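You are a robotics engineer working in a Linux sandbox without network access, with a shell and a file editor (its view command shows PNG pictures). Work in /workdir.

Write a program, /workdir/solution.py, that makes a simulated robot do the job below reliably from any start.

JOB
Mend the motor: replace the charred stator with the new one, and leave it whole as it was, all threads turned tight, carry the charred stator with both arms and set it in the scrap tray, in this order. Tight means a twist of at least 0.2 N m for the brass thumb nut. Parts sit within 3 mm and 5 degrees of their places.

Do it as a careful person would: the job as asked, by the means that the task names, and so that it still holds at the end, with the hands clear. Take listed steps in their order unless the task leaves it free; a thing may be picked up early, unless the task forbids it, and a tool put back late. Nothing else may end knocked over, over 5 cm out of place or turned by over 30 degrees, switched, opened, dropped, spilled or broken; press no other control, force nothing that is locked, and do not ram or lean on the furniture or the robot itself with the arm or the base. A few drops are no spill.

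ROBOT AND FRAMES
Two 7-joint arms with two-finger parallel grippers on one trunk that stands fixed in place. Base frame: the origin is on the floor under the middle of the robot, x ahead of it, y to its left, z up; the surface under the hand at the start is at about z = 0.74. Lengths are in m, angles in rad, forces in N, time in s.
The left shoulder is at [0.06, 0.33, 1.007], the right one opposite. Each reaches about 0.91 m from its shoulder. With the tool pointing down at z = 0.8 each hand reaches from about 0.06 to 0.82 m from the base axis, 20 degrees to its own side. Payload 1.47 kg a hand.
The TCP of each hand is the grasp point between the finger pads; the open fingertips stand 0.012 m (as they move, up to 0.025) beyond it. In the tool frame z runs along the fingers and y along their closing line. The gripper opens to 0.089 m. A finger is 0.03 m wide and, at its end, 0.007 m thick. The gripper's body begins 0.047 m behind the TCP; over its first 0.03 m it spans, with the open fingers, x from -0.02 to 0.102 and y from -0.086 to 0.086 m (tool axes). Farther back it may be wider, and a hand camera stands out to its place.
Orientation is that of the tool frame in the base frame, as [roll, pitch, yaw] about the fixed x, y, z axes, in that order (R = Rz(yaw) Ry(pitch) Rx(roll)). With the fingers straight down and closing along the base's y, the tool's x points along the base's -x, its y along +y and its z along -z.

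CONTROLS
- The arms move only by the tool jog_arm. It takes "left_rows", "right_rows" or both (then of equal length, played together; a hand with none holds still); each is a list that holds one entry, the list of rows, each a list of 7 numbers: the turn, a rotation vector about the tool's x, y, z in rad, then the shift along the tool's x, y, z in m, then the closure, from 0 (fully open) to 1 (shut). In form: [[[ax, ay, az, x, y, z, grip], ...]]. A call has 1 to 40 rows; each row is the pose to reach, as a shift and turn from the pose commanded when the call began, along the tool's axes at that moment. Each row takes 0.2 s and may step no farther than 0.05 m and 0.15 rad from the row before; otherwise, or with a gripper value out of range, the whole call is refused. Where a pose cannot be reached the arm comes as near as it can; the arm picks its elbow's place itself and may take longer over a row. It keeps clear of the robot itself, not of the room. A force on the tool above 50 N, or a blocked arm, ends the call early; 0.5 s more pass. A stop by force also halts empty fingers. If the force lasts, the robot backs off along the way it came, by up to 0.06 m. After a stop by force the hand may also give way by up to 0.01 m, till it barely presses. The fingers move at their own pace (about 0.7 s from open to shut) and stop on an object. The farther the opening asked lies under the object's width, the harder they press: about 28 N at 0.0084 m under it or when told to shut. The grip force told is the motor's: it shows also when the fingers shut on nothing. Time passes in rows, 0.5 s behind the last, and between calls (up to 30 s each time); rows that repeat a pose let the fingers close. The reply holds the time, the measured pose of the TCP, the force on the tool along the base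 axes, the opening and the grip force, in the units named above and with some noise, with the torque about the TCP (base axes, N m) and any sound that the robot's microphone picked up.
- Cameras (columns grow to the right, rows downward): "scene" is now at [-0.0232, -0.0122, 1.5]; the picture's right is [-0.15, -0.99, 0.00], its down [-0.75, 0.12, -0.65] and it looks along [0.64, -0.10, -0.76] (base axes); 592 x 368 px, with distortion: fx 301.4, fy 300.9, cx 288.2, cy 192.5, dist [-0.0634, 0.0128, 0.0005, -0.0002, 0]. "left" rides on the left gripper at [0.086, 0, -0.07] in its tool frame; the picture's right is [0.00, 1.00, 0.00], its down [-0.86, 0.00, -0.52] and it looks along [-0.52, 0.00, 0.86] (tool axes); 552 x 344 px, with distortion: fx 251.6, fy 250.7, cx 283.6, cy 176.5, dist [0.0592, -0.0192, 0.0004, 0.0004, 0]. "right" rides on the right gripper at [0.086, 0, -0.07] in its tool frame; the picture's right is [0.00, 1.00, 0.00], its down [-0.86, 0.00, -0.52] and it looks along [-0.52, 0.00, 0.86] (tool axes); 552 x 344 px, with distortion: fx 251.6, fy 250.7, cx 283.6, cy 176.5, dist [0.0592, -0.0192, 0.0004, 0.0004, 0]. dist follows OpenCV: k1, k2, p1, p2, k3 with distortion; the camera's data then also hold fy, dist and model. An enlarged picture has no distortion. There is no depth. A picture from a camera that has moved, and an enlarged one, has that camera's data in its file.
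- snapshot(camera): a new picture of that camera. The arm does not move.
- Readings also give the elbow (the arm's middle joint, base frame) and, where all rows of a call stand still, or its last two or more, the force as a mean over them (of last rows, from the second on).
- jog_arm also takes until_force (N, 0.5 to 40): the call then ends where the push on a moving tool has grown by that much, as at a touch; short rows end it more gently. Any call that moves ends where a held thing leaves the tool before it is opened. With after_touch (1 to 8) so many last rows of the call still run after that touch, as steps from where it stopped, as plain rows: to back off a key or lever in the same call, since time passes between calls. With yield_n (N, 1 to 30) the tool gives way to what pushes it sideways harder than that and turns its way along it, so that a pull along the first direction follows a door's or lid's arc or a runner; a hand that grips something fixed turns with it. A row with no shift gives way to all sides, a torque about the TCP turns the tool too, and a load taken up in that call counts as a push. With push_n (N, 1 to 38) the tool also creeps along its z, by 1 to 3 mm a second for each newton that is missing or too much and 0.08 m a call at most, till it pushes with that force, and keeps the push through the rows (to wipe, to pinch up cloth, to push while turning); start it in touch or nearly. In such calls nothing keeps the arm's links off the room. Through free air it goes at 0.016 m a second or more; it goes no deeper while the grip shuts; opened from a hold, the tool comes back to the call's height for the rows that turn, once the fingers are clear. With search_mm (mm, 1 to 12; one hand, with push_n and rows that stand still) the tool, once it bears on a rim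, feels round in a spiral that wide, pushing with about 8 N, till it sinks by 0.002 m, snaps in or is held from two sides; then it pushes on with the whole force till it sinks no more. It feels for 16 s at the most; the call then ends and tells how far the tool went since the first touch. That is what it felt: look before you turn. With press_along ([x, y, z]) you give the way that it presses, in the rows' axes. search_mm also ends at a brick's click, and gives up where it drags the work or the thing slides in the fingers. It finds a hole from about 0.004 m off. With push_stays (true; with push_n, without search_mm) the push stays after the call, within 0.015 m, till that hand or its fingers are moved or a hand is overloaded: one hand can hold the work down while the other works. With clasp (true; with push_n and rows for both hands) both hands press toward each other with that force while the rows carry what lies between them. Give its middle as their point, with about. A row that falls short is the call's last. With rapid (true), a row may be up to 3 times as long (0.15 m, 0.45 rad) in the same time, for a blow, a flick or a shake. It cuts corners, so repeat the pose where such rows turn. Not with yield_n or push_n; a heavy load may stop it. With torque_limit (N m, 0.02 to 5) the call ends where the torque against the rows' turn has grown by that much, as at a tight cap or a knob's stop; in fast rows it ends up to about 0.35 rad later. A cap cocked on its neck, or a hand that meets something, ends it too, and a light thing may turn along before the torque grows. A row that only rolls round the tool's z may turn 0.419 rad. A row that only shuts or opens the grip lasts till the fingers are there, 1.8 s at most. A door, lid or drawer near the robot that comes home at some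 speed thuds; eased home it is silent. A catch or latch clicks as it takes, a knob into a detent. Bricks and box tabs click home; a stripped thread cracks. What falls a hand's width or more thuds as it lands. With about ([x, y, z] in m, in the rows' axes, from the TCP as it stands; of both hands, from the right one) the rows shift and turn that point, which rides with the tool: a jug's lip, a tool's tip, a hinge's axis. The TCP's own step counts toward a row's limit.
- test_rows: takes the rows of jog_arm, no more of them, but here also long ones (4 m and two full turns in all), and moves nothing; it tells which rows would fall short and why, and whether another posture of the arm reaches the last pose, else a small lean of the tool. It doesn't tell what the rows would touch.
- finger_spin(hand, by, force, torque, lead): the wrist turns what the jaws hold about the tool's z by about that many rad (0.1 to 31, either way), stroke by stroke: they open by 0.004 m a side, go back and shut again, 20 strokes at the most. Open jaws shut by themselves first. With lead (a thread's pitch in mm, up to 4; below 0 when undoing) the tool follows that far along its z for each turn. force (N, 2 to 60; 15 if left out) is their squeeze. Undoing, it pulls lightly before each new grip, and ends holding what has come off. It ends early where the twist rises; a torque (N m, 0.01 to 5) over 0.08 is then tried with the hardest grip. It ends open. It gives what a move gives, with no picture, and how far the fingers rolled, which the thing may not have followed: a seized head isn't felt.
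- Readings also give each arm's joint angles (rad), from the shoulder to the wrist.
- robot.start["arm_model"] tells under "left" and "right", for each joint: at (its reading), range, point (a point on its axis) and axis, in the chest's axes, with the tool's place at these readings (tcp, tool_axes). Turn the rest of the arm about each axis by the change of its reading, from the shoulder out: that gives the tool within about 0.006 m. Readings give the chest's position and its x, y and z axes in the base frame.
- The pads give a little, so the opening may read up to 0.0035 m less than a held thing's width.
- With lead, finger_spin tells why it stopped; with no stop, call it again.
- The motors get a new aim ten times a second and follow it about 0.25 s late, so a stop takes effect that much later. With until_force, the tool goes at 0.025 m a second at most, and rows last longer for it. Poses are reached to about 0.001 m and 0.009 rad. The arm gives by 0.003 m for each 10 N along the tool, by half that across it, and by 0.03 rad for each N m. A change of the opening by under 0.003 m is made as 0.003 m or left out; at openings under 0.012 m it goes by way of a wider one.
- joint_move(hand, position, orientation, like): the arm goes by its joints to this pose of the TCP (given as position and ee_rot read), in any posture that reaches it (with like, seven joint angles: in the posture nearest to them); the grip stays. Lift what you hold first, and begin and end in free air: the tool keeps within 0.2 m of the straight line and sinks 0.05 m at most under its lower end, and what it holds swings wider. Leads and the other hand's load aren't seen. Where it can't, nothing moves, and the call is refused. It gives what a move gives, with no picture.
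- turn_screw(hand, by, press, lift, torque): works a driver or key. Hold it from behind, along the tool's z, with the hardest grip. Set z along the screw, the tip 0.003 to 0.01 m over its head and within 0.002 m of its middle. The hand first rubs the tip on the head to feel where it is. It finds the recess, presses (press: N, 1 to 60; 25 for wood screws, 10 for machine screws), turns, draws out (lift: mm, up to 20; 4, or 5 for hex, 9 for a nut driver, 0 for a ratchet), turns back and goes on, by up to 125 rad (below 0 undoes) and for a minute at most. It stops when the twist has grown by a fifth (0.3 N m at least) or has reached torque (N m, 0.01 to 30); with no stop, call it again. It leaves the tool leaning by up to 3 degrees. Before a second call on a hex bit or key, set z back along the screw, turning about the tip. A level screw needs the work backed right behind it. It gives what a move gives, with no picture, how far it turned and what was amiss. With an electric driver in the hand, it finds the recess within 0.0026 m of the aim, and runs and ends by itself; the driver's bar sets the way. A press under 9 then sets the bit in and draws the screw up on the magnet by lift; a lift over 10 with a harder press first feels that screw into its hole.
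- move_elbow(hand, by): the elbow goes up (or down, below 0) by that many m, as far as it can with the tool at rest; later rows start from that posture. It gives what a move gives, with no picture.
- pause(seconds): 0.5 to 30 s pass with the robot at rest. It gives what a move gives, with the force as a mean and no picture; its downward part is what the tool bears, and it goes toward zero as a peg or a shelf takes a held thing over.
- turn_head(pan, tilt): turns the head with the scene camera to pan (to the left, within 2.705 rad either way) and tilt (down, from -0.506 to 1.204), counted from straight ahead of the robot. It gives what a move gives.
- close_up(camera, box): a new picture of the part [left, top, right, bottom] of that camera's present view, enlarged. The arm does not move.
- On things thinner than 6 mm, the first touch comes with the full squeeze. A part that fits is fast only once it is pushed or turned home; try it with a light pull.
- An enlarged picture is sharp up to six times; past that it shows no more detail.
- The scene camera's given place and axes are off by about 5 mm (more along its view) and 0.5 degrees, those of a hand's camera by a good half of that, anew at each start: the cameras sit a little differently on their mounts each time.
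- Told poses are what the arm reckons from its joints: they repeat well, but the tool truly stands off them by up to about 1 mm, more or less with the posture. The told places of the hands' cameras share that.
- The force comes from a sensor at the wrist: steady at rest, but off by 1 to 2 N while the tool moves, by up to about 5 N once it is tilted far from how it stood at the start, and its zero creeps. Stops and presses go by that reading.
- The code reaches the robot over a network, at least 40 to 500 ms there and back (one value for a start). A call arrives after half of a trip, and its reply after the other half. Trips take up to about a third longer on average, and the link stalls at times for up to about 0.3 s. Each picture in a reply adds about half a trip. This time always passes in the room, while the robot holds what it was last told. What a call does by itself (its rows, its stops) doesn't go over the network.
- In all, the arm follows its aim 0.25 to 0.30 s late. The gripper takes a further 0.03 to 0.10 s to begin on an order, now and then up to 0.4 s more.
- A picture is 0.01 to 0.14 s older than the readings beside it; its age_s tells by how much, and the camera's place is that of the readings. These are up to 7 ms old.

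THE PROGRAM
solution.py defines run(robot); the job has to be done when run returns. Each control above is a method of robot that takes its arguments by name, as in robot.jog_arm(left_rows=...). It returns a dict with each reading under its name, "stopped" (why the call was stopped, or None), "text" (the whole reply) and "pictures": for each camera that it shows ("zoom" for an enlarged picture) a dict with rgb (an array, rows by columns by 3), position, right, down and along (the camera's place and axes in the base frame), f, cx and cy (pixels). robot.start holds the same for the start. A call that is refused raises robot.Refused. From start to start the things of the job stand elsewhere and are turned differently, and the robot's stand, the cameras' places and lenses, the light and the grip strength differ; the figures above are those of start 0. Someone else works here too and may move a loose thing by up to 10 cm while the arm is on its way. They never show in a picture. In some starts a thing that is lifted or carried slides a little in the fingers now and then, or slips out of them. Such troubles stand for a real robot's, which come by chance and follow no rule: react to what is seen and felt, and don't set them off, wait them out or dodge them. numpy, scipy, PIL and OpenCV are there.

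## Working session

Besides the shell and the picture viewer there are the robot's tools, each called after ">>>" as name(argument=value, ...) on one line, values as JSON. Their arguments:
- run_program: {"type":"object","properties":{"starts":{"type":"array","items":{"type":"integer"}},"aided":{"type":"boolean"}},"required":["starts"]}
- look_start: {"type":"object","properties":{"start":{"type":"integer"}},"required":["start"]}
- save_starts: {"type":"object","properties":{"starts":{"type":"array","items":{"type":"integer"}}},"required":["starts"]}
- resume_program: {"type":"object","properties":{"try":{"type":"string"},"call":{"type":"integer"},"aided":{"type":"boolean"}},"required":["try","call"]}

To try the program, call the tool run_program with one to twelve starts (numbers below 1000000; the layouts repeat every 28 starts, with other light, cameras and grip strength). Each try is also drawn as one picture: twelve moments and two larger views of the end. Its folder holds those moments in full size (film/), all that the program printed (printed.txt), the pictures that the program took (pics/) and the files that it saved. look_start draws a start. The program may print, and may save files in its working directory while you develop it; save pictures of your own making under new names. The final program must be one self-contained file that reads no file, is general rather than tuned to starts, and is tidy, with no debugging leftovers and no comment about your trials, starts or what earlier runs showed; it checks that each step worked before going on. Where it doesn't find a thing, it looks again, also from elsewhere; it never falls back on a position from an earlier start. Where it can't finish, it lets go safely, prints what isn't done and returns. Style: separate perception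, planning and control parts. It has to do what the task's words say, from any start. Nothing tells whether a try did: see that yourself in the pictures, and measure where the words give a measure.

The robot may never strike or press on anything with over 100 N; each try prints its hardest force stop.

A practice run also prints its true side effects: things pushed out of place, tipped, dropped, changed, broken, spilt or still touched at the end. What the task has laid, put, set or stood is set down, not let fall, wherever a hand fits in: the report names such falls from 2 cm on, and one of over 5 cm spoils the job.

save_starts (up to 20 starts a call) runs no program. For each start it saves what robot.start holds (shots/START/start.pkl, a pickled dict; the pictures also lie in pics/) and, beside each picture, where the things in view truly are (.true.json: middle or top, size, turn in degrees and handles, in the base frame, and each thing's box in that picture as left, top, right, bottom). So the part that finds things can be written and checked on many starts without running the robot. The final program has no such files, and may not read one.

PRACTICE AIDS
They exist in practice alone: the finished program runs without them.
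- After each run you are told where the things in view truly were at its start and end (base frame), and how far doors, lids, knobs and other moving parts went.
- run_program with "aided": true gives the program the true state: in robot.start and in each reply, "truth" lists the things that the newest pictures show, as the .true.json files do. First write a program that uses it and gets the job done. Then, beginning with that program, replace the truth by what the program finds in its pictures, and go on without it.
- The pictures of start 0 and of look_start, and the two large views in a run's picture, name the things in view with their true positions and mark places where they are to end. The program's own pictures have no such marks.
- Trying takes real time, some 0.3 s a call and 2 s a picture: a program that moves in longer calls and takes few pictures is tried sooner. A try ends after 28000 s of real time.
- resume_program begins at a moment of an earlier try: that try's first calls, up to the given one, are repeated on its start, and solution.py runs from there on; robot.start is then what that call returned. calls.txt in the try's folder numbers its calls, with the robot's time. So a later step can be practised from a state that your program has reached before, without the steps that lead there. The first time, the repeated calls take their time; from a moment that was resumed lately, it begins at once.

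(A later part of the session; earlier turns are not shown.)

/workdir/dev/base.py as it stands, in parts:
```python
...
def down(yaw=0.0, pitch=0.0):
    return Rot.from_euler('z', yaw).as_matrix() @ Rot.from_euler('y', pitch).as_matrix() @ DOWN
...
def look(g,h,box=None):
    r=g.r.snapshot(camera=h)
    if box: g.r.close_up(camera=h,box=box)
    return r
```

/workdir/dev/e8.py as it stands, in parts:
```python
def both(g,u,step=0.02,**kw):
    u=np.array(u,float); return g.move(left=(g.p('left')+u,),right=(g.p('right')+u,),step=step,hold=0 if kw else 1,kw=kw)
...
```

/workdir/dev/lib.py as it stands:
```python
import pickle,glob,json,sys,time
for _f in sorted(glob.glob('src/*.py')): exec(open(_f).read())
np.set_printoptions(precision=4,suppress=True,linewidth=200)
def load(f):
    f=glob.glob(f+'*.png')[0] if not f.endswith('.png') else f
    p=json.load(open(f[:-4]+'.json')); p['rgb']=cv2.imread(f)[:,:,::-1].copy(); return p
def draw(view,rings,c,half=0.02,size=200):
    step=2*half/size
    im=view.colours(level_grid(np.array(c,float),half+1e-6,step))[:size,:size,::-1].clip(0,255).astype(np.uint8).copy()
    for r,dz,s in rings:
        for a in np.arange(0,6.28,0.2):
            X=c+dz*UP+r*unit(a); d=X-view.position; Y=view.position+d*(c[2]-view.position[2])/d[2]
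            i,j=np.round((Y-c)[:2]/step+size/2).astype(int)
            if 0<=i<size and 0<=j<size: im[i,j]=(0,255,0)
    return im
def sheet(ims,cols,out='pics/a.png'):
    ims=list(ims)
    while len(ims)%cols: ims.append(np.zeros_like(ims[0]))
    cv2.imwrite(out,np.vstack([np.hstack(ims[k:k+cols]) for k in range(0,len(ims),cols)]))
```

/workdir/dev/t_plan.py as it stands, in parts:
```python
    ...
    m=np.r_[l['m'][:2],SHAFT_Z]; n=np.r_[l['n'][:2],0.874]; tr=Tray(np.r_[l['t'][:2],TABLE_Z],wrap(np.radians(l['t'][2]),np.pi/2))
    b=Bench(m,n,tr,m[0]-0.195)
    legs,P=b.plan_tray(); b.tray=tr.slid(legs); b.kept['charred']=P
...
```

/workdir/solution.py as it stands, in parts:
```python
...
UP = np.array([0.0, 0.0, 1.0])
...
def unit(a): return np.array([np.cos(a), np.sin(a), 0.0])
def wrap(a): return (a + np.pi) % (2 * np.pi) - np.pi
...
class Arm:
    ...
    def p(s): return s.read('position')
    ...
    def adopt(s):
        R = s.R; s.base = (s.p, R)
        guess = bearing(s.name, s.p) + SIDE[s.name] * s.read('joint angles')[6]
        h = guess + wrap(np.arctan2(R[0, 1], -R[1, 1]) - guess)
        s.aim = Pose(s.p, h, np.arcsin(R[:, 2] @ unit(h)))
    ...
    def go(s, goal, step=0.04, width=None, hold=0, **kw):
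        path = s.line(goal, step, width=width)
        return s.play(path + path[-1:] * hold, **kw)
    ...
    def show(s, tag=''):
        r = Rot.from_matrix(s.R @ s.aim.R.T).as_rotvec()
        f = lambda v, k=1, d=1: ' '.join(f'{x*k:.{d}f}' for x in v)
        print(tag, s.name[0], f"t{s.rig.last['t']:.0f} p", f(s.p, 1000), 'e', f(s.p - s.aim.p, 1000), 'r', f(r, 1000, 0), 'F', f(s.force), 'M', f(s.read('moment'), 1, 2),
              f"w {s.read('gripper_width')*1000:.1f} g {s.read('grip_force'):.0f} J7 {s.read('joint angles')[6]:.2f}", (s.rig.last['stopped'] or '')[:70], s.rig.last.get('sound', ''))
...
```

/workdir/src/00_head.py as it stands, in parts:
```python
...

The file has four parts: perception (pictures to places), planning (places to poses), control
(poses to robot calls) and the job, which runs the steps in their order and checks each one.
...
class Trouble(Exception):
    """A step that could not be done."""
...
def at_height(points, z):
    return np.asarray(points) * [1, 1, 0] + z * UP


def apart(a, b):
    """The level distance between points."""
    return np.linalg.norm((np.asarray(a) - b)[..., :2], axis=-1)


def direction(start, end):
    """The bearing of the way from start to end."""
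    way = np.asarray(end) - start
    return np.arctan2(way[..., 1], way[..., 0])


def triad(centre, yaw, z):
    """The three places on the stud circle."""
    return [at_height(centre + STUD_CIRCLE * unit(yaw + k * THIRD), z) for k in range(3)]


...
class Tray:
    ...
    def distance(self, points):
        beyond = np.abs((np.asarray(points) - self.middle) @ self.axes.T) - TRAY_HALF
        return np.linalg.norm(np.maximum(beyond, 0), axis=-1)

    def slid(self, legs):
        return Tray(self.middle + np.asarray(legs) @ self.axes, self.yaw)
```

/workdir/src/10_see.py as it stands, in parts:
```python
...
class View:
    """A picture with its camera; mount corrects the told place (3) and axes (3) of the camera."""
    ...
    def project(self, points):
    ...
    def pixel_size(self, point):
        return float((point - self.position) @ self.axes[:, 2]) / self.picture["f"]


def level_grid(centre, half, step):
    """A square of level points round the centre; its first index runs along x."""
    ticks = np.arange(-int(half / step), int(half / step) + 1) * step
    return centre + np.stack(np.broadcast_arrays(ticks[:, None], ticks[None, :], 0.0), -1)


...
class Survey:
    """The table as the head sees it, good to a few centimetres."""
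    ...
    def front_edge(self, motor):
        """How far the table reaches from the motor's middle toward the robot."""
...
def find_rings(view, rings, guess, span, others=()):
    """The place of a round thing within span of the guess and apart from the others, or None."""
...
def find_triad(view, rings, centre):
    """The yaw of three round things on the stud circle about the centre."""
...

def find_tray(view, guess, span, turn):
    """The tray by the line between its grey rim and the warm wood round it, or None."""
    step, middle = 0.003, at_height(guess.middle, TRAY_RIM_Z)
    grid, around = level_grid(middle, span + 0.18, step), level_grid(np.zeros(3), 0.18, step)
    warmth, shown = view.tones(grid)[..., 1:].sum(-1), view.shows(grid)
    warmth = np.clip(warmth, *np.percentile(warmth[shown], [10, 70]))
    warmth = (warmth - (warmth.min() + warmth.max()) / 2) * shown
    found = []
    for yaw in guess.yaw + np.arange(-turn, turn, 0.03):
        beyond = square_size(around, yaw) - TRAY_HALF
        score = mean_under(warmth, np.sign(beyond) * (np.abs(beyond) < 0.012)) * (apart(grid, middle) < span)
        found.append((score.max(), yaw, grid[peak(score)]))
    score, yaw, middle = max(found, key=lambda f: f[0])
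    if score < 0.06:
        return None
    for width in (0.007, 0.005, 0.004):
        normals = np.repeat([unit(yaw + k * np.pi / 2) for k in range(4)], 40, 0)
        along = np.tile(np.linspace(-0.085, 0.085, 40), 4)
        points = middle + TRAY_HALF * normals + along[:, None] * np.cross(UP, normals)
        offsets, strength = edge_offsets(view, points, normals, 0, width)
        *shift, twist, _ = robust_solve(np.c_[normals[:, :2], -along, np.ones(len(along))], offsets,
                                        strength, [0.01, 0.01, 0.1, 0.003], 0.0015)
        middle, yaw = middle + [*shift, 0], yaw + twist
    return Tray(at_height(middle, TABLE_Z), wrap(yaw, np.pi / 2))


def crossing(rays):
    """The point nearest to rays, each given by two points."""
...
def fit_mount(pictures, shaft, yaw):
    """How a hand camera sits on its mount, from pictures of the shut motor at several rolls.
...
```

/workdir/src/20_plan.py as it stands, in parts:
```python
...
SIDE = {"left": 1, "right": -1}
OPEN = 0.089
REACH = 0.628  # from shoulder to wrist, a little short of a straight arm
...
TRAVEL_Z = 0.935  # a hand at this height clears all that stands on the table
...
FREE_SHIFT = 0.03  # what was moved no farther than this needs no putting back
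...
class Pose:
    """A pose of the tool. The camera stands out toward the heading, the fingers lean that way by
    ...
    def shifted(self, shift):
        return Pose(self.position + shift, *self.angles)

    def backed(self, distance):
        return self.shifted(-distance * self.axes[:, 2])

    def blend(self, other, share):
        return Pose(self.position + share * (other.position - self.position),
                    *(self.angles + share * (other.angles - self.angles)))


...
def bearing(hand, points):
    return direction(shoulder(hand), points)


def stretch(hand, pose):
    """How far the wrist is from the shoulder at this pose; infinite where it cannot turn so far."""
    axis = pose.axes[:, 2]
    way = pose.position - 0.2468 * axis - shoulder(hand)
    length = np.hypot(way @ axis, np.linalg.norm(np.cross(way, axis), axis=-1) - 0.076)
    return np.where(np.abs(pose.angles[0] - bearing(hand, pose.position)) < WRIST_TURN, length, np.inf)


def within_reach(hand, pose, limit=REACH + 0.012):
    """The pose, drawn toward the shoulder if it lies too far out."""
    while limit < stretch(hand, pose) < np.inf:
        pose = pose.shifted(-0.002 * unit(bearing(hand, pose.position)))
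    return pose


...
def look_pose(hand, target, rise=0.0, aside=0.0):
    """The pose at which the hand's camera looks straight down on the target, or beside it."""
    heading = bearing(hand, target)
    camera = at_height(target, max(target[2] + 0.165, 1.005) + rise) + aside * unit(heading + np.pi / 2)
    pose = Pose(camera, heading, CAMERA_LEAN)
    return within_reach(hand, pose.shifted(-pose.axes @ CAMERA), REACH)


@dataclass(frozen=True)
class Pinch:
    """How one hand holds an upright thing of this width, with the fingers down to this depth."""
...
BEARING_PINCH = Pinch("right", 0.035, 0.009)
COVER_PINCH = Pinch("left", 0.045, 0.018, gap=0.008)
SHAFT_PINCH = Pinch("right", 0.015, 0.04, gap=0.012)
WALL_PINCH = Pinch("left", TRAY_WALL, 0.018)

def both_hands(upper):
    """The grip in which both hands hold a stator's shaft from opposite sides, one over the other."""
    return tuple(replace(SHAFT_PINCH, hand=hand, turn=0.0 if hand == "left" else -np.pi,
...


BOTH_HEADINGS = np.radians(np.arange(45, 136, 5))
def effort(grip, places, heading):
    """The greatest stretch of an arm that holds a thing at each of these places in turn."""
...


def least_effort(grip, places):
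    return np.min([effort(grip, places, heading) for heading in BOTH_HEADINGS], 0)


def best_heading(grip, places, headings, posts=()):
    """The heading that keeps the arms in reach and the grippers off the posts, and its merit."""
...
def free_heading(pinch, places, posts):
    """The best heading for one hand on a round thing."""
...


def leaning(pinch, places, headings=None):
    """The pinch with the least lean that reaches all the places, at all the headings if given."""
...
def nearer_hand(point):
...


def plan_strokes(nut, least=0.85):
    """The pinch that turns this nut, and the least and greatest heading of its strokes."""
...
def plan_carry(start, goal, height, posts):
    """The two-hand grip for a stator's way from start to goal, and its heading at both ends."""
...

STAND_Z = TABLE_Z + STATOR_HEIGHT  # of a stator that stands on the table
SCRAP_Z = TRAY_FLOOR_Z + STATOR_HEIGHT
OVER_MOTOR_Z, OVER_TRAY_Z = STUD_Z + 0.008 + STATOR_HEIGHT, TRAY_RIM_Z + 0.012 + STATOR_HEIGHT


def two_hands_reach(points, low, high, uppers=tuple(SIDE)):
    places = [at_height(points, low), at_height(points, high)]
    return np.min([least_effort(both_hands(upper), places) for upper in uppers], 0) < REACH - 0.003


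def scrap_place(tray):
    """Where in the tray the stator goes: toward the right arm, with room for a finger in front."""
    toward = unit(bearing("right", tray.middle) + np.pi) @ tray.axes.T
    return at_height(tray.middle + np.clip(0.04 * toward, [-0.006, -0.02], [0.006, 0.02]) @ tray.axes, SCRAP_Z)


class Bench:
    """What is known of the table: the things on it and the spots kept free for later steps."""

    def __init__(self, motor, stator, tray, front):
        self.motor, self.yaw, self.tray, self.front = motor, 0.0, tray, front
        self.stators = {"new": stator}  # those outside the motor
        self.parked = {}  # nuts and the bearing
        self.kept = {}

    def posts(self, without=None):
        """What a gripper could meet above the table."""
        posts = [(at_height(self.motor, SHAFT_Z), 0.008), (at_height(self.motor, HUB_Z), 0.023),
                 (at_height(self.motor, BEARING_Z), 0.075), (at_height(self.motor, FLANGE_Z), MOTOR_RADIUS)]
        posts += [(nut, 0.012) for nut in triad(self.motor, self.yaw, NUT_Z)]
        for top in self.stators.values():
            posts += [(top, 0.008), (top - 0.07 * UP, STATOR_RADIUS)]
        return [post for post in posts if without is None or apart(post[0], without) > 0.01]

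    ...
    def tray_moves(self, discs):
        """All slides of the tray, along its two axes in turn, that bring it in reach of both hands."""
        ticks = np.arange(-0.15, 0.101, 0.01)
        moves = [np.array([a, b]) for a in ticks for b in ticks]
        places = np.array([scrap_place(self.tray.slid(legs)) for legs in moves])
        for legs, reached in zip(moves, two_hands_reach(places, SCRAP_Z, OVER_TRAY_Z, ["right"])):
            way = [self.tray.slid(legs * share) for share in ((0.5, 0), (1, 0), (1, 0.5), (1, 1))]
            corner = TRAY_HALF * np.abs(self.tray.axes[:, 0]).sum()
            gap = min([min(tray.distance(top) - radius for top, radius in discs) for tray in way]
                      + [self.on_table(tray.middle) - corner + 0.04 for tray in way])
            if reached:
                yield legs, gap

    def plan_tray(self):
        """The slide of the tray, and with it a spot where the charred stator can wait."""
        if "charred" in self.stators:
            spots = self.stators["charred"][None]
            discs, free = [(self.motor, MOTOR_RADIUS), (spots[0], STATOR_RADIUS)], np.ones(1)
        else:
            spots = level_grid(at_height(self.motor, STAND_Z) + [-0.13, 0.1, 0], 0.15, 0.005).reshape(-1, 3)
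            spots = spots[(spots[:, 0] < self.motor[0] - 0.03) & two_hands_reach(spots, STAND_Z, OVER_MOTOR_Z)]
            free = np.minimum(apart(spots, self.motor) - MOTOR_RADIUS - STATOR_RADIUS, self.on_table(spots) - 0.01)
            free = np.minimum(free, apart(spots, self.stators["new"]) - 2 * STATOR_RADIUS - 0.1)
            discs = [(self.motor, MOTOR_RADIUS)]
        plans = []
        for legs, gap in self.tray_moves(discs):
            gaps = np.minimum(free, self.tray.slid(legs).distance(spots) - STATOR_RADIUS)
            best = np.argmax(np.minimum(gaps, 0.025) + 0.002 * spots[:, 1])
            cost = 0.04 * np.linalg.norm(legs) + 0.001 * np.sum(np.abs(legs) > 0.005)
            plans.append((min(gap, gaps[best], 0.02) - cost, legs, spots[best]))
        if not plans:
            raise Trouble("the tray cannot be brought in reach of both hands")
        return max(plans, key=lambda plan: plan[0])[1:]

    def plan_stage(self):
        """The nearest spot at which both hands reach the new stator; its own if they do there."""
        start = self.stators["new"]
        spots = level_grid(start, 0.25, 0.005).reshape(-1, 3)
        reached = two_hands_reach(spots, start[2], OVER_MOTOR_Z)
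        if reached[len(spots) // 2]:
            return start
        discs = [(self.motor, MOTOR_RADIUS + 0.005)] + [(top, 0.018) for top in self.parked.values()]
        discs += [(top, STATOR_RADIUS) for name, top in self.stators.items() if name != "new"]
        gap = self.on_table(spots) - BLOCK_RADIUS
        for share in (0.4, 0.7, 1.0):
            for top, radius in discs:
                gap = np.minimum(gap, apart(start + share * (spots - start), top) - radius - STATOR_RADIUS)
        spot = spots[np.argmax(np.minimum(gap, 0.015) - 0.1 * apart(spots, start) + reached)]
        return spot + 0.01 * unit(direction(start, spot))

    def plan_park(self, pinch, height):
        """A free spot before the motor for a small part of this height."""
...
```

View /workdir/pics/a.png

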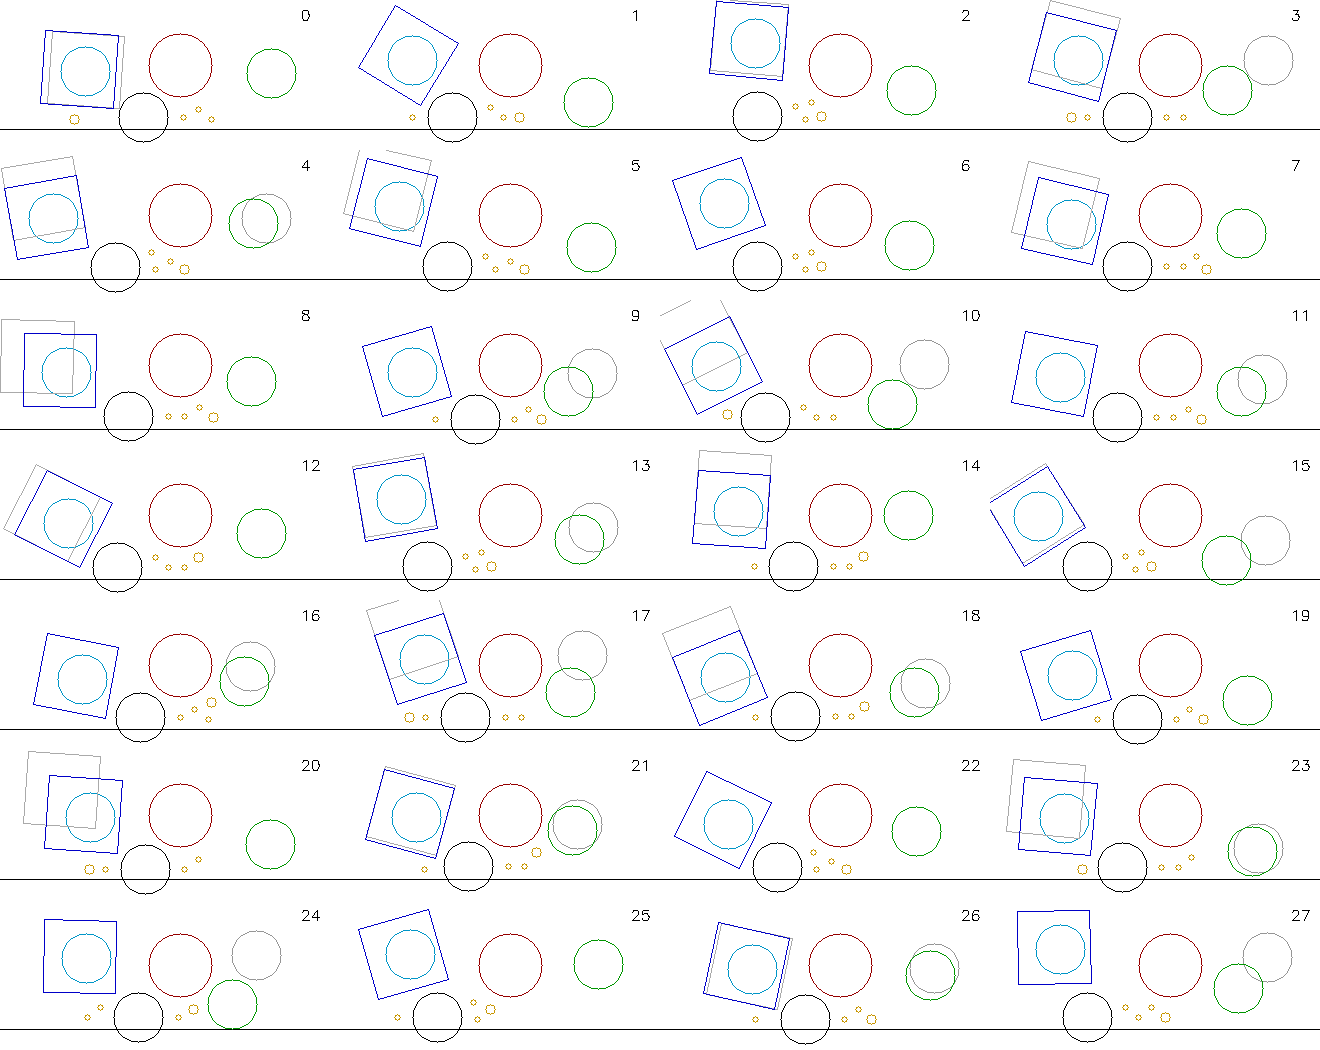

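```bash
cd /workdir; python3 - <<'E'
s=open('src/20_plan.py').read()
s=s.replace('''def two_hands_reach(points, low, high, uppers=tuple(SIDE)):
    places = [at_height(points, low), at_height(points, high)]
    return np.min([least_effort(both_hands(upper), places) for upper in uppers], 0) < REACH - 0.003
''','''def two_hands_reach(points, low, high, moved=True):
    """Whether both hands reach a stator's shaft at these points, with more to spare if it has yet
    to be moved there."""
    places = [at_height(points, low), at_height(points, high)]
    efforts = [effort(both_hands(upper), places, heading) for upper in SIDE for heading in BOTH_HEADINGS]
    return np.min(efforts, 0) < np.where(moved, REACH - 0.003, REACH + 0.006)
''').replace('''def least_effort(grip, places):
    return np.min([effort(grip, places, heading) for heading in BOTH_HEADINGS], 0)


''','')
s=s.replace('''    """Where in the tray the stator goes: toward the right arm, with room for a finger in front."""
    toward = unit(bearing("right", tray.middle) + np.pi) @ tray.axes.T
    return at_height(tray.middle + np.clip(0.04 * toward, [-0.006, -0.02], [0.006, 0.02]) @ tray.axes, SCRAP_Z)
''','''    """Where in the tray the stator goes: toward the right arm, which has the longer way."""
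    return at_height(tray.middle - 0.02 * tray.axes[1], SCRAP_Z)
''')
s=s.replace('''        ticks = np.arange(-0.15, 0.101, 0.01)
        moves = [np.array([a, b]) for a in ticks for b in ticks]
        places = np.array([scrap_place(self.tray.slid(legs)) for legs in moves])
        for legs, reached in zip(moves, two_hands_reach(places, SCRAP_Z, OVER_TRAY_Z, ["right"])):
''','''        ticks = [0.01 * k for k in range(-18, 11) if abs(k) != 1]
        moves = np.array([[a, b] for a in ticks for b in ticks])
        places = np.array([scrap_place(self.tray.slid(legs)) for legs in moves])
        for legs, reached in zip(moves, two_hands_reach(places, SCRAP_Z, OVER_TRAY_Z, moves.any(1))):
''').replace("0.001 * np.sum(np.abs(legs) > 0.005)","0.002 * np.count_nonzero(legs)")
s=s.replace('''        spots = level_grid(start, 0.25, 0.005).reshape(-1, 3)
        reached = two_hands_reach(spots, start[2], OVER_MOTOR_Z)
        if reached[len(spots) // 2]:
            return start
''','''        if two_hands_reach(start, start[2], OVER_MOTOR_Z, moved=False):
            return start
        spots = level_grid(start, 0.3, 0.005).reshape(-1, 3)
        reached = two_hands_reach(spots, start[2], OVER_MOTOR_Z)
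''').replace('''        spot = spots[np.argmax(np.minimum(gap, 0.015) - 0.1 * apart(spots, start) + reached)]
        return spot + 0.01 * unit(direction(start, spot))
''','''        return spots[np.argmax(np.minimum(gap, 0.015) - 0.1 * apart(spots, start) + reached)]
''').replace("WALL_PINCH = Pinch(\"left\", TRAY_WALL, 0.018)","WALL_PINCH = Pinch(\"left\", TRAY_WALL, 0.014, gap=0.0065)")
s=s.replace('''STAND_Z = ''','''def spiral(step, turns):
    """Level shifts to feel for a hole with, nearest first."""
    return [np.zeros(3)] + [ring * step * unit(2 * np.pi * k / (6 * ring))
                            for ring in range(1, turns + 1) for k in range(6 * ring)]


STAND_Z = ''')
open('src/20_plan.py','w').write(s)
E
cat > src/30_control.py <<'E'


# ------------------------------------------------------------------------------------------------
# Control
# ------------------------------------------------------------------------------------------------

class Slip(Trouble):
    """The fingers do not have the thing that they should have."""


class Arm:
    """One arm: it turns poses into rows, and keeps count of the pose that was last commanded."""

    def __init__(self, rig, hand):
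        self.rig, self.hand, self.width, self.mount = rig, hand, OPEN, np.zeros(6)
        axes = self.axes
        self.command = self.position, axes
        heading = bearing(hand, self.position) + SIDE[hand] * self.read("joint angles")[6]
        heading += wrap(np.arctan2(axes[0, 1], -axes[1, 1]) - heading)
        self.aim = Pose(self.position, heading, np.arcsin(axes[:, 2] @ unit(heading)))
        self.lens = rig.reply["pictures"][hand]
        self.lens_place = (self.lens["position"] - self.position) @ axes
        self.lens_axes = {name: self.lens[name] @ axes for name in ("right", "down", "along")}

    def read(self, name):
        return np.array(self.rig.reply[f"{self.hand}_{name}"], float)

    @property
    def position(self):
        return self.read("position")

    @property
    def axes(self):
        return Rotation.from_euler("xyz", self.read("ee_rot")).as_matrix()

    @property
    def force(self):
        return self.read("mean force" if f"{self.hand}_mean force" in self.rig.reply else "force")

    def rows(self, path):
        """The rows for a path, which is a list of poses with the opening at each."""
        origin, axes = self.command
        rows, turn = [], np.zeros(3)
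        for pose, width in path:
            short = Rotation.from_matrix(axes.T @ pose.axes).as_rotvec()
            long = short * (1 - 2 * np.pi / max(np.linalg.norm(short), 1e-6))
            turn = min((short, long), key=lambda option: np.linalg.norm(option - turn))
            rows.append([float(x) for x in (*turn, *((pose.position - origin) @ axes), 1 - width / OPEN)])
        return rows

    def arrive(self, path, stopped):
        """Take note of where a call left the arm: at the path's end, or where it was stopped."""
        poses = [self.aim] + [pose for pose, _ in path]
        self.aim, self.width = path[-1]
        if stopped:
            position, axes = self.position, self.axes
            self.aim = min((a.blend(b, share) for a, b in zip(poses, poses[1:]) for share in np.linspace(0, 1, 11)),
                           key=lambda p: np.linalg.norm(p.position - position) + 0.02 * np.linalg.norm(p.axes - axes))
            if "row's line" not in stopped:
                self.aim, self.command = Pose(position, *self.aim.angles), (position, axes)
                return
        self.command = self.aim.position, self.aim.axes

    def line(self, goal, step=0.04, width=None, start=None):
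        start = start or self.aim
        count = int(np.ceil(max(np.linalg.norm(goal.position - start.position) / step,
                                np.abs(goal.angles - start.angles).sum() / 0.13, 1)))
        return [(start.blend(goal, k / count), self.width if width is None else width) for k in range(1, count + 1)]

    def route(self, goal, width=None):
        """A path that rises, crosses above all that stands on the table, and comes down."""
        height = min(max(self.aim.position[2], goal.position[2]), TRAVEL_Z)
        if apart(self.aim.position, goal.position) > 0.1 or np.abs(goal.angles - self.aim.angles).max() > 0.2 \
                or height < TRAVEL_Z - 0.04:
            height = TRAVEL_Z
        over = [pose.shifted(max(height - pose.position[2], 0) * UP) for pose in (self.aim, goal)]
        path = []
        for start, end in zip([self.aim] + over, over + [goal]):
            if np.any(start.position != end.position) or end is goal or np.any(start.angles != end.angles):
                path += self.line(end, 0.03, width, start)
        return [(within_reach(self.hand, pose), opening) for pose, opening in path]

    def travel(self, goal, width=None):
        path = self.route(goal, width)
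        self.rig.play({self: path + path[-1:]})

    def trim(self):
        """Count part of the arm's error as an error of the command; true if the error was small."""
        shift = self.position - self.aim.position
        turn = Rotation.from_matrix(self.axes @ self.aim.axes.T).as_rotvec()
        if np.abs(shift).max() < 0.0003 and np.abs(turn).max() < 0.005:
            return True
        if np.linalg.norm(shift) > 0.02:
            self.arrive([(self.aim, self.width)], "short")
            raise Trouble(f"the {self.hand} arm did not get to its place")
        self.command = (self.command[0] + 0.6 * shift,
                        Rotation.from_rotvec(0.6 * turn).as_matrix() @ self.command[1])
        return False

    def view(self, point=None, radius=None):
        """A new view of the hand's camera, enlarged round the point if one is given."""
        if point is not None:
            lens = dict(self.lens, position=self.position + self.axes @ self.lens_place,
                        **{name: self.axes @ axis for name, axis in self.lens_axes.items()})
            view, size = View(lens, self.mount), np.array(lens["rgb"].shape[1::-1])
            half = size / 2 * max(2 * radius / view.pixel_size(point) / size[1], 1 / 5)
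            if half[1] < 0.4 * size[1]:
                middle = np.clip(view.project(point), half, size - half)
                box = [int(x) for x in (*(middle - half), *(middle + half))]
                return View(self.rig.robot.close_up(camera=self.hand, box=box)["pictures"]["zoom"], self.mount)
        return View(self.rig.picture(self.hand), self.mount)


class Rig:
    """The robot with its two arms."""

    def __init__(self, robot):
        self.robot, self.reply = robot, robot.start
        self.arms = {hand: Arm(self, hand) for hand in SIDE}

    def picture(self, camera):
        return self.robot.snapshot(camera=camera)["pictures"][camera]

    def play(self, paths, **options):
        """Play the arms' paths together; true if they ended at a touch that was asked for."""
        length = max(len(path) for path in paths.values())
        paths = {arm: path + path[-1:] * (length - len(path)) for arm, path in paths.items()}
        for first in range(0, length, 40):
            parts = {arm: path[first:first + 40] for arm, path in paths.items()}
            rows = {f"{arm.hand}_rows": [arm.rows(part)] for arm, part in parts.items()}
            self.reply = self.robot.jog_arm(**rows, **options)
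            stopped = self.reply["stopped"]
            for arm, part in parts.items():
                arm.arrive(part, stopped)
            if stopped and "asked" in stopped:
                return True
            if stopped:
                raise (Slip if "left the tool" in stopped else Trouble)(stopped.split(";")[0])
        return False

    def stand(self, arms, rows=1):
        self.play({arm: [(arm.aim, arm.width)] * rows for arm in arms})

    def settle(self, arms):
        """Correct the commands till the arms stand where they are meant to."""
        for _ in range(3):
            if all([arm.trim() for arm in arms]):
                return
            self.stand(arms)

    def withdraw(self, *hands):
        """Bring these hands back beside the trunk, where they are out of the way and out of sight."""
        paths = {}
        for arm in (self.arms[hand] for hand in hands):
            place = [0.27, 0.39 * SIDE[arm.hand], 1.02]
            if apart(arm.aim.position, place) > 0.01:
                paths[arm] = arm.route(Pose(place, np.clip(arm.aim.angles[0], -2.3, 2.3)), OPEN)
        if paths:
            self.play(paths)

    def use(self, hand):
        """This hand's arm, with the other one out of its way."""
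        self.withdraw(*(other for other in SIDE if other != hand))
        return self.arms[hand]


class Hold:
    """A thing in one hand or in both. It is steered by its top and by its heading."""

    def __init__(self, rig, grip, top, heading):
        self.rig, self.top, self.heading = rig, np.array(top), heading
        self.pinches = {rig.arms[pinch.hand]: pinch for pinch in grip}
        self.tare, self.shut = np.zeros(3), False

    @property
    def force(self):
        return sum(arm.force for arm in self.pinches) - self.tare

    def _width(self, arm):
        return 0.0 if self.shut else self.pinches[arm].width + 2 * self.pinches[arm].gap

    def _follow(self, places, **options):
        """Move through places, each a top and a heading; true if a touch ended the move."""
        paths = {arm: [(pinch.pose(*place), self._width(arm)) for place in places]
                 for arm, pinch in self.pinches.items()}
        try:
            return self.rig.play(paths, **options)
        finally:
            arm, pinch = next(iter(self.pinches.items()))
            self.heading = arm.aim.angles[0] - pinch.turn
            self.top = np.mean([arm.aim.position - pinch.pose(np.zeros(3), self.heading).position
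                                for arm, pinch in self.pinches.items()], 0)

    def move(self, top=None, heading=None, step=0.01, turn=0.135, **options):
        top, heading = self.top if top is None else top, self.heading if heading is None else heading
        count = int(np.ceil(max(np.linalg.norm(top - self.top) / step, abs(heading - self.heading) / turn, 1)))
        return self._follow([(self.top + k / count * (top - self.top), self.heading + k / count * (heading - self.heading))
                             for k in range(1, count + 1)], **options)

    def jaws(self, shut):
        self.shut = shut
        self._follow([(self.top, self.heading)])

    def settle(self):
        self.rig.settle(list(self.pinches))

    def check(self):
        """Make sure by the openings that the thing is between the fingers."""
        for arm, pinch in self.pinches.items():
            if abs(arm.read("gripper_width") - pinch.width) > 0.0045:
                raise Slip(f"the {arm.hand} hand has not got hold of it")

    def take(self):
        """Come in along the fingers, feeling for anything in the way, and shut them."""
        poses = {arm: pinch.pose(self.top, self.heading) for arm, pinch in self.pinches.items()}
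        for arm in sorted(poses, key=lambda a: a.aim.position[0], reverse=True):
            arm.travel(poses[arm].backed(0.06), self._width(arm))
        self.rig.settle(list(poses))
        if self.rig.play({arm: arm.line(pose, 0.005) for arm, pose in poses.items()}, until_force=5):
            if any(np.linalg.norm(arm.position - pose.position) > 0.004 for arm, pose in poses.items()):
                raise Slip("something is in the fingers' way")
        self.settle()
        self.rig.stand(poses, 3)
        self.tare = self.tare + self.force
        self.jaws(True)
        self.check()

    def release(self):
        """Open the fingers and draw them back along their own axis."""
        self.shut = False
        self.rig.play({arm: [(arm.aim, self._width(arm))] * 2 + arm.line(arm.aim.backed(0.06), 0.012, self._width(arm))
                       for arm in self.pinches})

    def weigh(self):
        self.rig.stand(self.pinches, 3)
        return -self.force[2]

    def lift(self, z, weight=0.0):
        """Raise the thing straight up to this height; a heavy one is weighed as soon as it is off."""
        self.move(self.top + 0.012 * UP, step=0.002)
        if weight and not 0.8 * weight - 1 < self.weigh() < 1.2 * weight + 3:
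            raise Slip("the hands do not bear its weight")
        self.move(at_height(self.top, z), step=0.006)
        self.check()

    def carry(self, top, heading):
        """Bring the thing there: one hand goes over the top of all things, two hands go straight."""
        if len(self.pinches) > 1:
            self.move(top, heading, step=0.012, turn=0.05)
        else:
            (arm, pinch), = self.pinches.items()
            arm.travel(pinch.pose(top, heading))
            self.top, self.heading = np.array(top), heading
        self.check()

    def lower(self, z, force=2.5, step=0.0012):
        """Go straight down toward this height; true if the thing touched before it got there."""
        return self.move(at_height(self.top, z), step=step, until_force=force)

    def set_down(self, z):
        """Lower the thing till it stands, which should be with its top at this height."""
        touched = self.lower(z + 0.01, 3.0, 0.004) or self.lower(z - 0.01, 3.0, 0.0015)
        if not touched or abs(self.top[2] - z) > 0.012:
            raise Trouble("it does not stand where it should")

    def feed(self, z, shifts, turns=(), force=2.5):
        """Lower the thing past this height. Where it catches, try again shifted or turned a little."""
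        middle, heading = self.top, self.heading
        tries = [(shifts[0], 0.0)] + [(shifts[0], turn) for turn in turns] + [(shift, 0.0) for shift in shifts[1:]]
        for index, (shift, turn) in enumerate(tries):
            if index:
                self.move(self.top + 0.003 * UP)
                self.move(at_height(middle + shift, self.top[2]), heading + turn)
                self.settle()
            if not self.lower(z, force):
                return
        raise Trouble("it does not go in")

    def stroke(self, heading, z, **options):
        """Turn a nut to this heading while following it to this height."""
        upright = not any(pinch.lean for pinch in self.pinches.values())
        return self.move(at_height(self.top, z), heading, turn=0.41 if upright or options.get("rapid") else 0.135,
                         **options)

    def regrip(self, heading, z):
        """Open, turn back to this heading and shut again; the hand learns the nut's axis as it goes."""
        self._centre()
        self.jaws(False)
        self.stroke(heading, z)
        self.jaws(True)
        self.check()
        self._centre()
        self._follow([(self.top, self.heading)])

    def _centre(self):
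        (arm, pinch), = self.pinches.items()
        across = arm.aim.axes[:, 1]
        self.top = self.top + 0.3 * np.clip((arm.position - arm.aim.position) @ across, -0.001, 0.001) * across

    def comes_free(self):
        """Pull lightly; if the thing holds fast, go back."""
        top = self.top
        if not self.move(top + 0.0055 * UP, step=0.001, until_force=4):
            return True
        self.move(top)
        return False

    def twist(self, heading):
        """Turn on to this heading in small steps; gives the greatest twist that the nut took."""
        (arm, pinch), = self.pinches.items()
        twists = []
        for angle in np.linspace(self.heading, heading, int(abs(heading - self.heading) / 0.055))[1:]:
            self.move(heading=angle)
            twists.append((arm.read("moment") + np.cross(arm.position - self.top, self.force))[2])
        return np.convolve(twists, [0.5, 0.5], "valid").max()
E
cat > src/40_job.py <<'E'


# ------------------------------------------------------------------------------------------------
# The job
# ------------------------------------------------------------------------------------------------

class Job:
    """The steps of the job. Each looks for its things anew, does its work and checks the outcome."""

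    def __init__(self, robot):
        self.rig, self.bench, self.hold = Rig(robot), None, None
        self.tray_shift, self.block = np.zeros(3), None

    def steps(self):
        return ([("find the things", self.survey), ("make room", self.make_room)]
                + [(f"take off nut {k + 1}", lambda k=k: self.take_off_nut(k)) for k in range(3)]
                + [("take off the cover", self.take_off_cover), ("take off the bearing", self.take_off_bearing),
                   ("take out the charred stator", self.take_out_stator), ("fit the new stator", self.fit_stator),
                   ("fit the bearing", self.fit_bearing), ("fit the cover", self.fit_cover)]
                + [(f"fit and tighten nut {k + 1}", lambda k=k: self.fit_nut(k)) for k in range(3)]
                + [("set the charred stator in the tray", self.scrap), ("put things back", self.put_back)])

    # Looking

    def stereo(self, arm, rings, guess, span):
        """The thing's place from two enlarged views from above, or None."""
        rays, target = [], guess
        for aside in (-0.04, 0.04):
            arm.travel(look_pose(arm.hand, target, aside=aside), OPEN)
            view = arm.view(guess, span + max(ring[0] for ring in rings) + 0.003)
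            guess = find_rings(view, rings, guess, span)
            if guess is None:
                return None
            rays.append((view.position, guess))
        place = crossing(rays)
        return place if abs(place[2] - target[2]) < 0.025 else None

    def find(self, hand, rings, guess, rough=None, others=(), near=True):
        """The thing's place. If it is not near the guess, wider views search for its rough shape."""
        arm = self.rig.use(hand)
        place = self.stereo(arm, rings, guess, 0.014) if near else None
        for rise, aside in ((0.04, 0.0), (0.06, 0.07), (0.06, -0.07)):
            if place is None:
                arm.travel(look_pose(hand, guess, rise, aside), OPEN)
                seen = find_rings(arm.view(), rough or rings, guess, 0.125, others)
                place = None if seen is None else self.stereo(arm, rings, seen, 0.014)
        if place is None:
            raise Trouble("a part is nowhere to be seen")
        return place

    def find_motor(self, hand, empty=False):
        """The top of the motor's shaft, or of its rim if it is empty."""
        bench = self.bench
        rings, rough, z = (HOUSING, HOUSING, RIM_Z) if empty else (SHAFT_END, MOTOR, SHAFT_Z)
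        place = self.find(hand, rings, at_height(bench.motor, z), rough)
        if apart(place, bench.motor) > 0.006:
            arm = self.rig.arms[hand]
            arm.travel(look_pose(hand, place))
            nuts = not any(name in bench.parked for name in range(3))
            bench.yaw += wrap(find_triad(arm.view(), NUT if nuts else STUD, at_height(place, NUT_Z if nuts else STUD_Z))
                              - bench.yaw, THIRD)
        bench.motor = at_height(place, SHAFT_Z)
        return place

    def find_on_circle(self, hand, rings, index, z):
        """The top of a nut or stud of the motor."""
        for _ in range(3):
            guess = triad(self.bench.motor, self.bench.yaw, z)[index]
            place = self.stereo(self.rig.use(hand), rings, guess, 0.007)
            if place is not None and abs(place[2] - z) < 0.004:
                return at_height(place, z)
            self.find_motor(hand)
        raise Trouble("a stud is not where it should be")

    def find_stator(self, name, near=True):
        guess = self.bench.stators[name]
        self.bench.stators[name] = self.find(nearer_hand(guess), SHAFT_END, guess, STATOR, [self.bench.motor], near)
        return self.bench.stators[name]

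    def find_parked(self, hand, name, rings):
        guess = self.bench.parked[name]
        others = [top for other, top in self.bench.parked.items() if other != name]
        others += triad(self.bench.motor, self.bench.yaw, NUT_Z)
        self.bench.parked[name] = at_height(self.find(hand, rings, guess, others=others), guess[2])
        return self.bench.parked[name]

    def find_tray(self):
        arm, guess = self.rig.use("left"), self.bench.tray
        for aside in (0.0, 0.0, 0.06, -0.06, 0.0):
            arm.travel(look_pose("left", guess.middle, 0.06, aside), OPEN)
            tray = find_tray(arm.view(), guess, 0.125, 0.5)
            if tray is not None and apart(tray.middle, guess.middle) < 0.02:
                self.bench.tray = tray
                return tray
            guess = tray or guess
        raise Trouble("the tray is nowhere to be seen")

    # Handling

    def take(self, plan):
        """Take hold of a thing. The plan looks for it and gives the grip, its top and the heading."""
        for last in (False, False, True):
            self.hold = Hold(self.rig, *plan())
            try:
                self.hold.take()
                return self.hold
            except Slip:
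                self.release()
                if last:
                    raise

    def release(self):
        hold, self.hold = self.hold, None
        hold.release()

    def put(self, top, heading):
        """Carry what is held to a place, set it down there and let go."""
        self.hold.carry(at_height(top, self.hold.top[2]) if len(self.hold.pinches) > 1 else top + 0.045 * UP, heading)
        self.hold.set_down(top[2])
        self.release()

    def park(self, name, pinch, height, rings):
        """Set the small part that is held on a free spot."""
        spot = self.bench.plan_park(pinch, height)
        self.put(spot, free_heading(pinch, [spot], self.bench.posts()))
        self.bench.parked[name] = spot
        self.find_parked(pinch.hand, name, rings)

    def take_parked(self, name, pinch, rings):
        def plan():
            top = self.find_parked(pinch.hand, name, rings)
            return (pinch,), top, free_heading(pinch, [top], self.bench.posts())

        return self.take(plan)

    def move_stator(self, look, goal, height):
        """Lift a stator with both hands and bring it over the goal at this height."""
        ends = []

        def plan():
            top = look()
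            grip, first, last = plan_carry(top, goal, height, self.bench.posts(top, goal))
            ends.append(last)
            return grip, top, first

        hold = self.take(plan)
        hold.lift(height, STATOR_WEIGHT)
        hold.carry(at_height(goal, height), ends[-1])
        return hold

    def slide_tray(self, shift, order, slack):
        """Slide the tray by its near wall and by its left wall, each square to that wall."""
        goal = self.bench.tray.middle + shift
        for axis in 2 * order:
            tray = self.bench.tray
            way = (goal - tray.middle) @ tray.axes[axis] * tray.axes[axis]
            if np.linalg.norm(way) > slack:
                wall = at_height(tray.middle + (TRAY_HALF - TRAY_WALL / 2) * tray.axes[axis] * (2 * axis - 1), TRAY_RIM_Z)
                heading = tray.yaw + (1 - axis) * np.pi / 2
                pinch = leaning(WALL_PINCH, [wall, wall + way], [heading])
                self.take(lambda: ((pinch,), wall, heading)).move(wall + way, step=0.004)
                self.release()
                self.tray_shift = self.tray_shift + self.find_tray().middle - tray.middle
        if apart(self.bench.tray.middle, goal) > 2 * slack:
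            raise Trouble("the tray does not slide to its place")

    # The steps

    def survey(self):
        """Find the things with the head's camera, then true the hands' cameras on the motor."""
        self.rig.withdraw(*SIDE)
        for pan, tilt in ((-0.08, 0.86), (0.15, 0.8), (-0.3, 0.8), (0.0, 1.0)):
            self.rig.reply = self.rig.robot.turn_head(pan=pan, tilt=tilt)
            survey = Survey(View(self.rig.picture("scene")))
            motor, tray = survey.motor(), survey.tray()
            stator = None if motor is None or tray is None else survey.stator([motor, tray.middle])
            if stator is not None:
                break
        else:
            raise Trouble("the motor, the new stator and the tray are not all to be seen")
        self.bench = Bench(at_height(motor, SHAFT_Z), at_height(stator, STAND_Z + BLOCK_LIFT), tray, survey.front_edge(motor))
        self.true_camera("right", near=False)
        self.find_stator("new", near=False)
        self.true_camera("left")
        self.find_tray()

    def true_camera(self, hand, near=True):
        arm, bench = self.rig.use(hand), self.bench
        for rolls in ((0.0, 1.4, 0.7, -0.7, -1.4), (0.3, 1.0, 1.7, -0.4, -1.1, -1.8)):
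            shaft = self.find(hand, SHAFT_END, bench.motor, MOTOR, near=near)
            arm.travel(look_pose(hand, shaft))
            yaw = find_triad(arm.view(), NUT, at_height(shaft, NUT_Z))
            pictures = []
            for roll in rolls:
                arm.travel(calibration_pose(hand, shaft, roll))
                pictures.append(self.rig.picture(hand))
            fit = fit_mount(pictures, at_height(shaft, SHAFT_Z), yaw)
            if fit is not None:
                arm.mount, bench.motor, bench.yaw = fit
                bench.front = bench.motor[0] - bench.depth
                return
        raise Trouble("the motor's nuts are not all to be seen")

    def make_room(self):
        """Bring the tray in reach of both hands, and keep spots free for the two stators."""
        legs, self.bench.kept["charred"] = self.bench.plan_tray()
        self.slide_tray(legs @ self.bench.tray.axes, (0, 1), 0.006)
        self.bench.kept["new"] = self.bench.plan_stage()

    def take_off_nut(self, index):
        pinch, first, last = plan_strokes(triad(self.bench.motor, self.bench.yaw, NUT_Z)[index])
        hold = self.take(lambda: ((pinch,), self.find_on_circle(pinch.hand, NUT, index, NUT_Z), first))
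        for turned in np.arange(last - first, 2 * THREAD_TURN, last - first):
            hold.stroke(last, NUT_Z + LEAD * min(turned, THREAD_TURN))
            if turned > THREAD_TURN - 2 and hold.comes_free():
                break
            hold.regrip(first, hold.top[2])
        else:
            raise Trouble("the nut does not come off")
        hold.move(at_height(hold.top, STUD_Z + NUT_HEIGHT + 0.008), step=0.003)
        self.park(index, pinch, NUT_HEIGHT, NUT)

    def cover_pinch(self):
        return leaning(COVER_PINCH, [at_height(p, COVER_OFF_Z) for p in (self.bench.motor, self.bench.tray.middle)])

    def take_off_cover(self):
        """The empty tray serves as the cover's resting place."""
        self.find_tray()

        def plan():
            hub = at_height(self.find_motor("left"), HUB_Z)
            return (self.cover_pinch(),), hub, bearing("left", hub)

        self.take(plan).lift(COVER_OFF_Z, COVER_WEIGHT)
        rest = at_height(self.bench.tray.middle, TRAY_FLOOR_Z + COVER_HEIGHT)
        self.put(rest, bearing("left", rest))
        self.bench.cover = rest

    def bearing_pinch(self):
        pinch = replace(BEARING_PINCH, hand=nearer_hand(self.bench.motor))
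        return leaning(pinch, [at_height(self.bench.motor, BEARING_OFF_Z)])

    def take_off_bearing(self):
        pinch = self.bearing_pinch()

        def plan():
            top = at_height(self.find_motor(pinch.hand), BEARING_Z)
            return (pinch,), top, bearing(pinch.hand, top)

        self.take(plan).lift(BEARING_OFF_Z)
        self.park("bearing", pinch, BEARING_HEIGHT, BEARING)

    def take_out_stator(self):
        spot = self.bench.kept["charred"]
        hold = self.move_stator(lambda: at_height(self.find_motor("right"), SHAFT_Z), spot, OVER_MOTOR_Z)
        hold.set_down(STAND_Z)
        self.release()
        self.bench.stators["charred"] = spot

    def stage_stator(self):
        """The new stator's place. One hand cannot lift it, so where the left one does not reach it,
        the right one first draws it nearer, block and all."""
        for _ in range(4):
            top = self.find_stator("new")
            spot = self.bench.plan_stage()
            if spot is top:
                return top
            ahead = bearing("right", top)
            heading = ahead + wrap(direction(top, spot) + np.pi / 2 - ahead, np.pi)
            hold = self.take(lambda: ((leaning(SHAFT_PINCH, [top, spot], [heading]),), self.find_stator("new"), heading))
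            self.block = top if self.block is None else self.block
            hold.move(hold.top + 0.005 * UP, step=0.002)
            hold.move(spot + 0.005 * UP + 0.004 * unit(direction(top, spot)), step=0.004)
            hold.move(spot, step=0.002)
            self.release()
            self.bench.stators["new"] = self.bench.kept["new"] = spot
        raise Trouble("the new stator cannot be brought in reach of both hands")

    def fit_stator(self):
        seat = at_height(self.find_motor("right", empty=True), SHAFT_Z)
        hold = self.move_stator(self.stage_stator, seat, OVER_MOTOR_Z)
        self.bench.kept["new"] = self.bench.stators.pop("new")
        hold.lower(SHAFT_Z + 0.036, 4.0, 0.004)
        hold.settle()
        hold.feed(SHAFT_Z + 0.021, spiral(0.002, 2), force=3.0)
        hold.feed(SHAFT_Z + 0.010, spiral(0.001, 3), force=3.0)
        hold.feed(SHAFT_Z + 0.003, spiral(0.001, 1), force=4.0)
        hold.lower(SHAFT_Z - 0.005, 4.0)
        self.release()
        if abs(self.find_motor("right")[2] - SHAFT_Z) > 0.004:
            raise Trouble("the new stator is not seated")

    def fit_bearing(self):
        pinch = self.bearing_pinch()
        shaft = self.find_motor(pinch.hand)
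        hold = self.take_parked("bearing", pinch, BEARING)
        hold.carry(at_height(shaft, BEARING_OFF_Z), bearing(pinch.hand, shaft))
        hold.settle()
        hold.feed(SHAFT_Z + 0.004, spiral(0.0009, 3), force=2.0)
        hold.feed(BEARING_Z + 0.003, spiral(0.0007, 2), force=4.0)
        hold.lower(BEARING_Z - 0.004, 4.0)
        self.release()
        del self.bench.parked["bearing"]

    def fit_cover(self):
        arm, bench = self.rig.use("left"), self.bench
        shaft = self.find_motor("left")
        arm.travel(look_pose("left", shaft))
        studs = [find_rings(arm.view(stud, 0.012), STUD, stud, 0.005) for stud in triad(shaft, bench.yaw, STUD_Z)]
        yaw = triad_yaw(shaft, bench.yaw, studs)
        bench.yaw = bench.yaw if yaw is None else yaw
        ahead, holes = bearing("left", shaft), []

        def plan():
            hub = at_height(self.find("left", COVER, bench.cover), bench.cover[2])
            holes.append(find_triad(arm.view(), HOLE, hub + (FLANGE_Z - HUB_Z) * UP))
            there = bearing("left", hub)
            return (self.cover_pinch(),), hub, there + wrap(ahead + holes[-1] - bench.yaw - there, THIRD)

        hold = self.take(plan)
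        hold.lift(TRAY_RIM_Z + COVER_HEIGHT + 0.01, COVER_WEIGHT)
        hold.carry(at_height(shaft, COVER_OFF_Z), ahead)
        hold.settle()
        view = arm.view()
        hub = find_rings(view, COVER, hold.top, 0.008)
        if hub is None:
            raise Slip("the cover does not sit in the hand as it should")
        flange = hub + (FLANGE_Z - HUB_Z) * UP
        yaw = bench.yaw + wrap(find_triad(view, HOLE, flange) - bench.yaw, THIRD)
        yaw = triad_yaw(flange, yaw, [find_rings(view, HOLE, hole, 0.003) for hole in triad(flange, yaw, flange[2])])
        hold.move(hold.top + at_height(shaft - hub, 0.0), ahead + (0.0 if yaw is None else bench.yaw - yaw))
        hold.settle()
        hold.feed(HUB_Z + 0.028, spiral(0.0013, 2))
        hold.feed(HUB_Z + 0.013, spiral(0.001, 1), [0.013 * k * side for k in range(1, 6) for side in (1, -1)])
        hold.feed(HUB_Z + 0.003, spiral(0.0008, 2), force=4.0)
        hold.lower(HUB_Z - 0.004, 4.0)
        self.release()
        if abs(self.find("left", COVER, at_height(shaft, HUB_Z))[2] - HUB_Z) > 0.004:
            raise Trouble("the cover is not seated")

    def fit_nut(self, index):
        pinch, last, first = plan_strokes(triad(self.bench.motor, self.bench.yaw, NUT_Z)[index])
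        middle = (first + last) / 2
        stud = self.find_on_circle(pinch.hand, STUD, index, STUD_Z)
        hold = self.take_parked(index, pinch, NUT)
        hold.carry(at_height(stud, STUD_Z + NUT_HEIGHT + 0.008), min(first, middle + 0.85))
        hold.settle()
        hold.feed(NUT_Z + 0.011, spiral(0.0011, 3), force=2.0)
        hold.lower(NUT_Z + 0.003)
        del self.bench.parked[index]
        turned, caught = 0.0, False
        hold.stroke(max(last, middle - 0.85), hold.top[2] - 0.0012)
        for _ in range(int(2.5 * THREAD_TURN / (first - last))):
            hold.regrip(first, NUT_Z + LEAD * max(THREAD_TURN - turned, 0))
            turned += first - last
            hold.stroke(last, NUT_Z + LEAD * max(THREAD_TURN - turned, 0))
            if not caught and turned > 8:
                caught = not hold.comes_free()
                if not caught:
                    hold.lower(NUT_Z + 0.003, 4.0)
                    turned = 0.0
            if turned > THREAD_TURN + 1:
                break
        twist = 0.0
        for _ in range(6):
            for _ in range(2):
                hold.regrip(min(first, middle + 0.85), NUT_Z)
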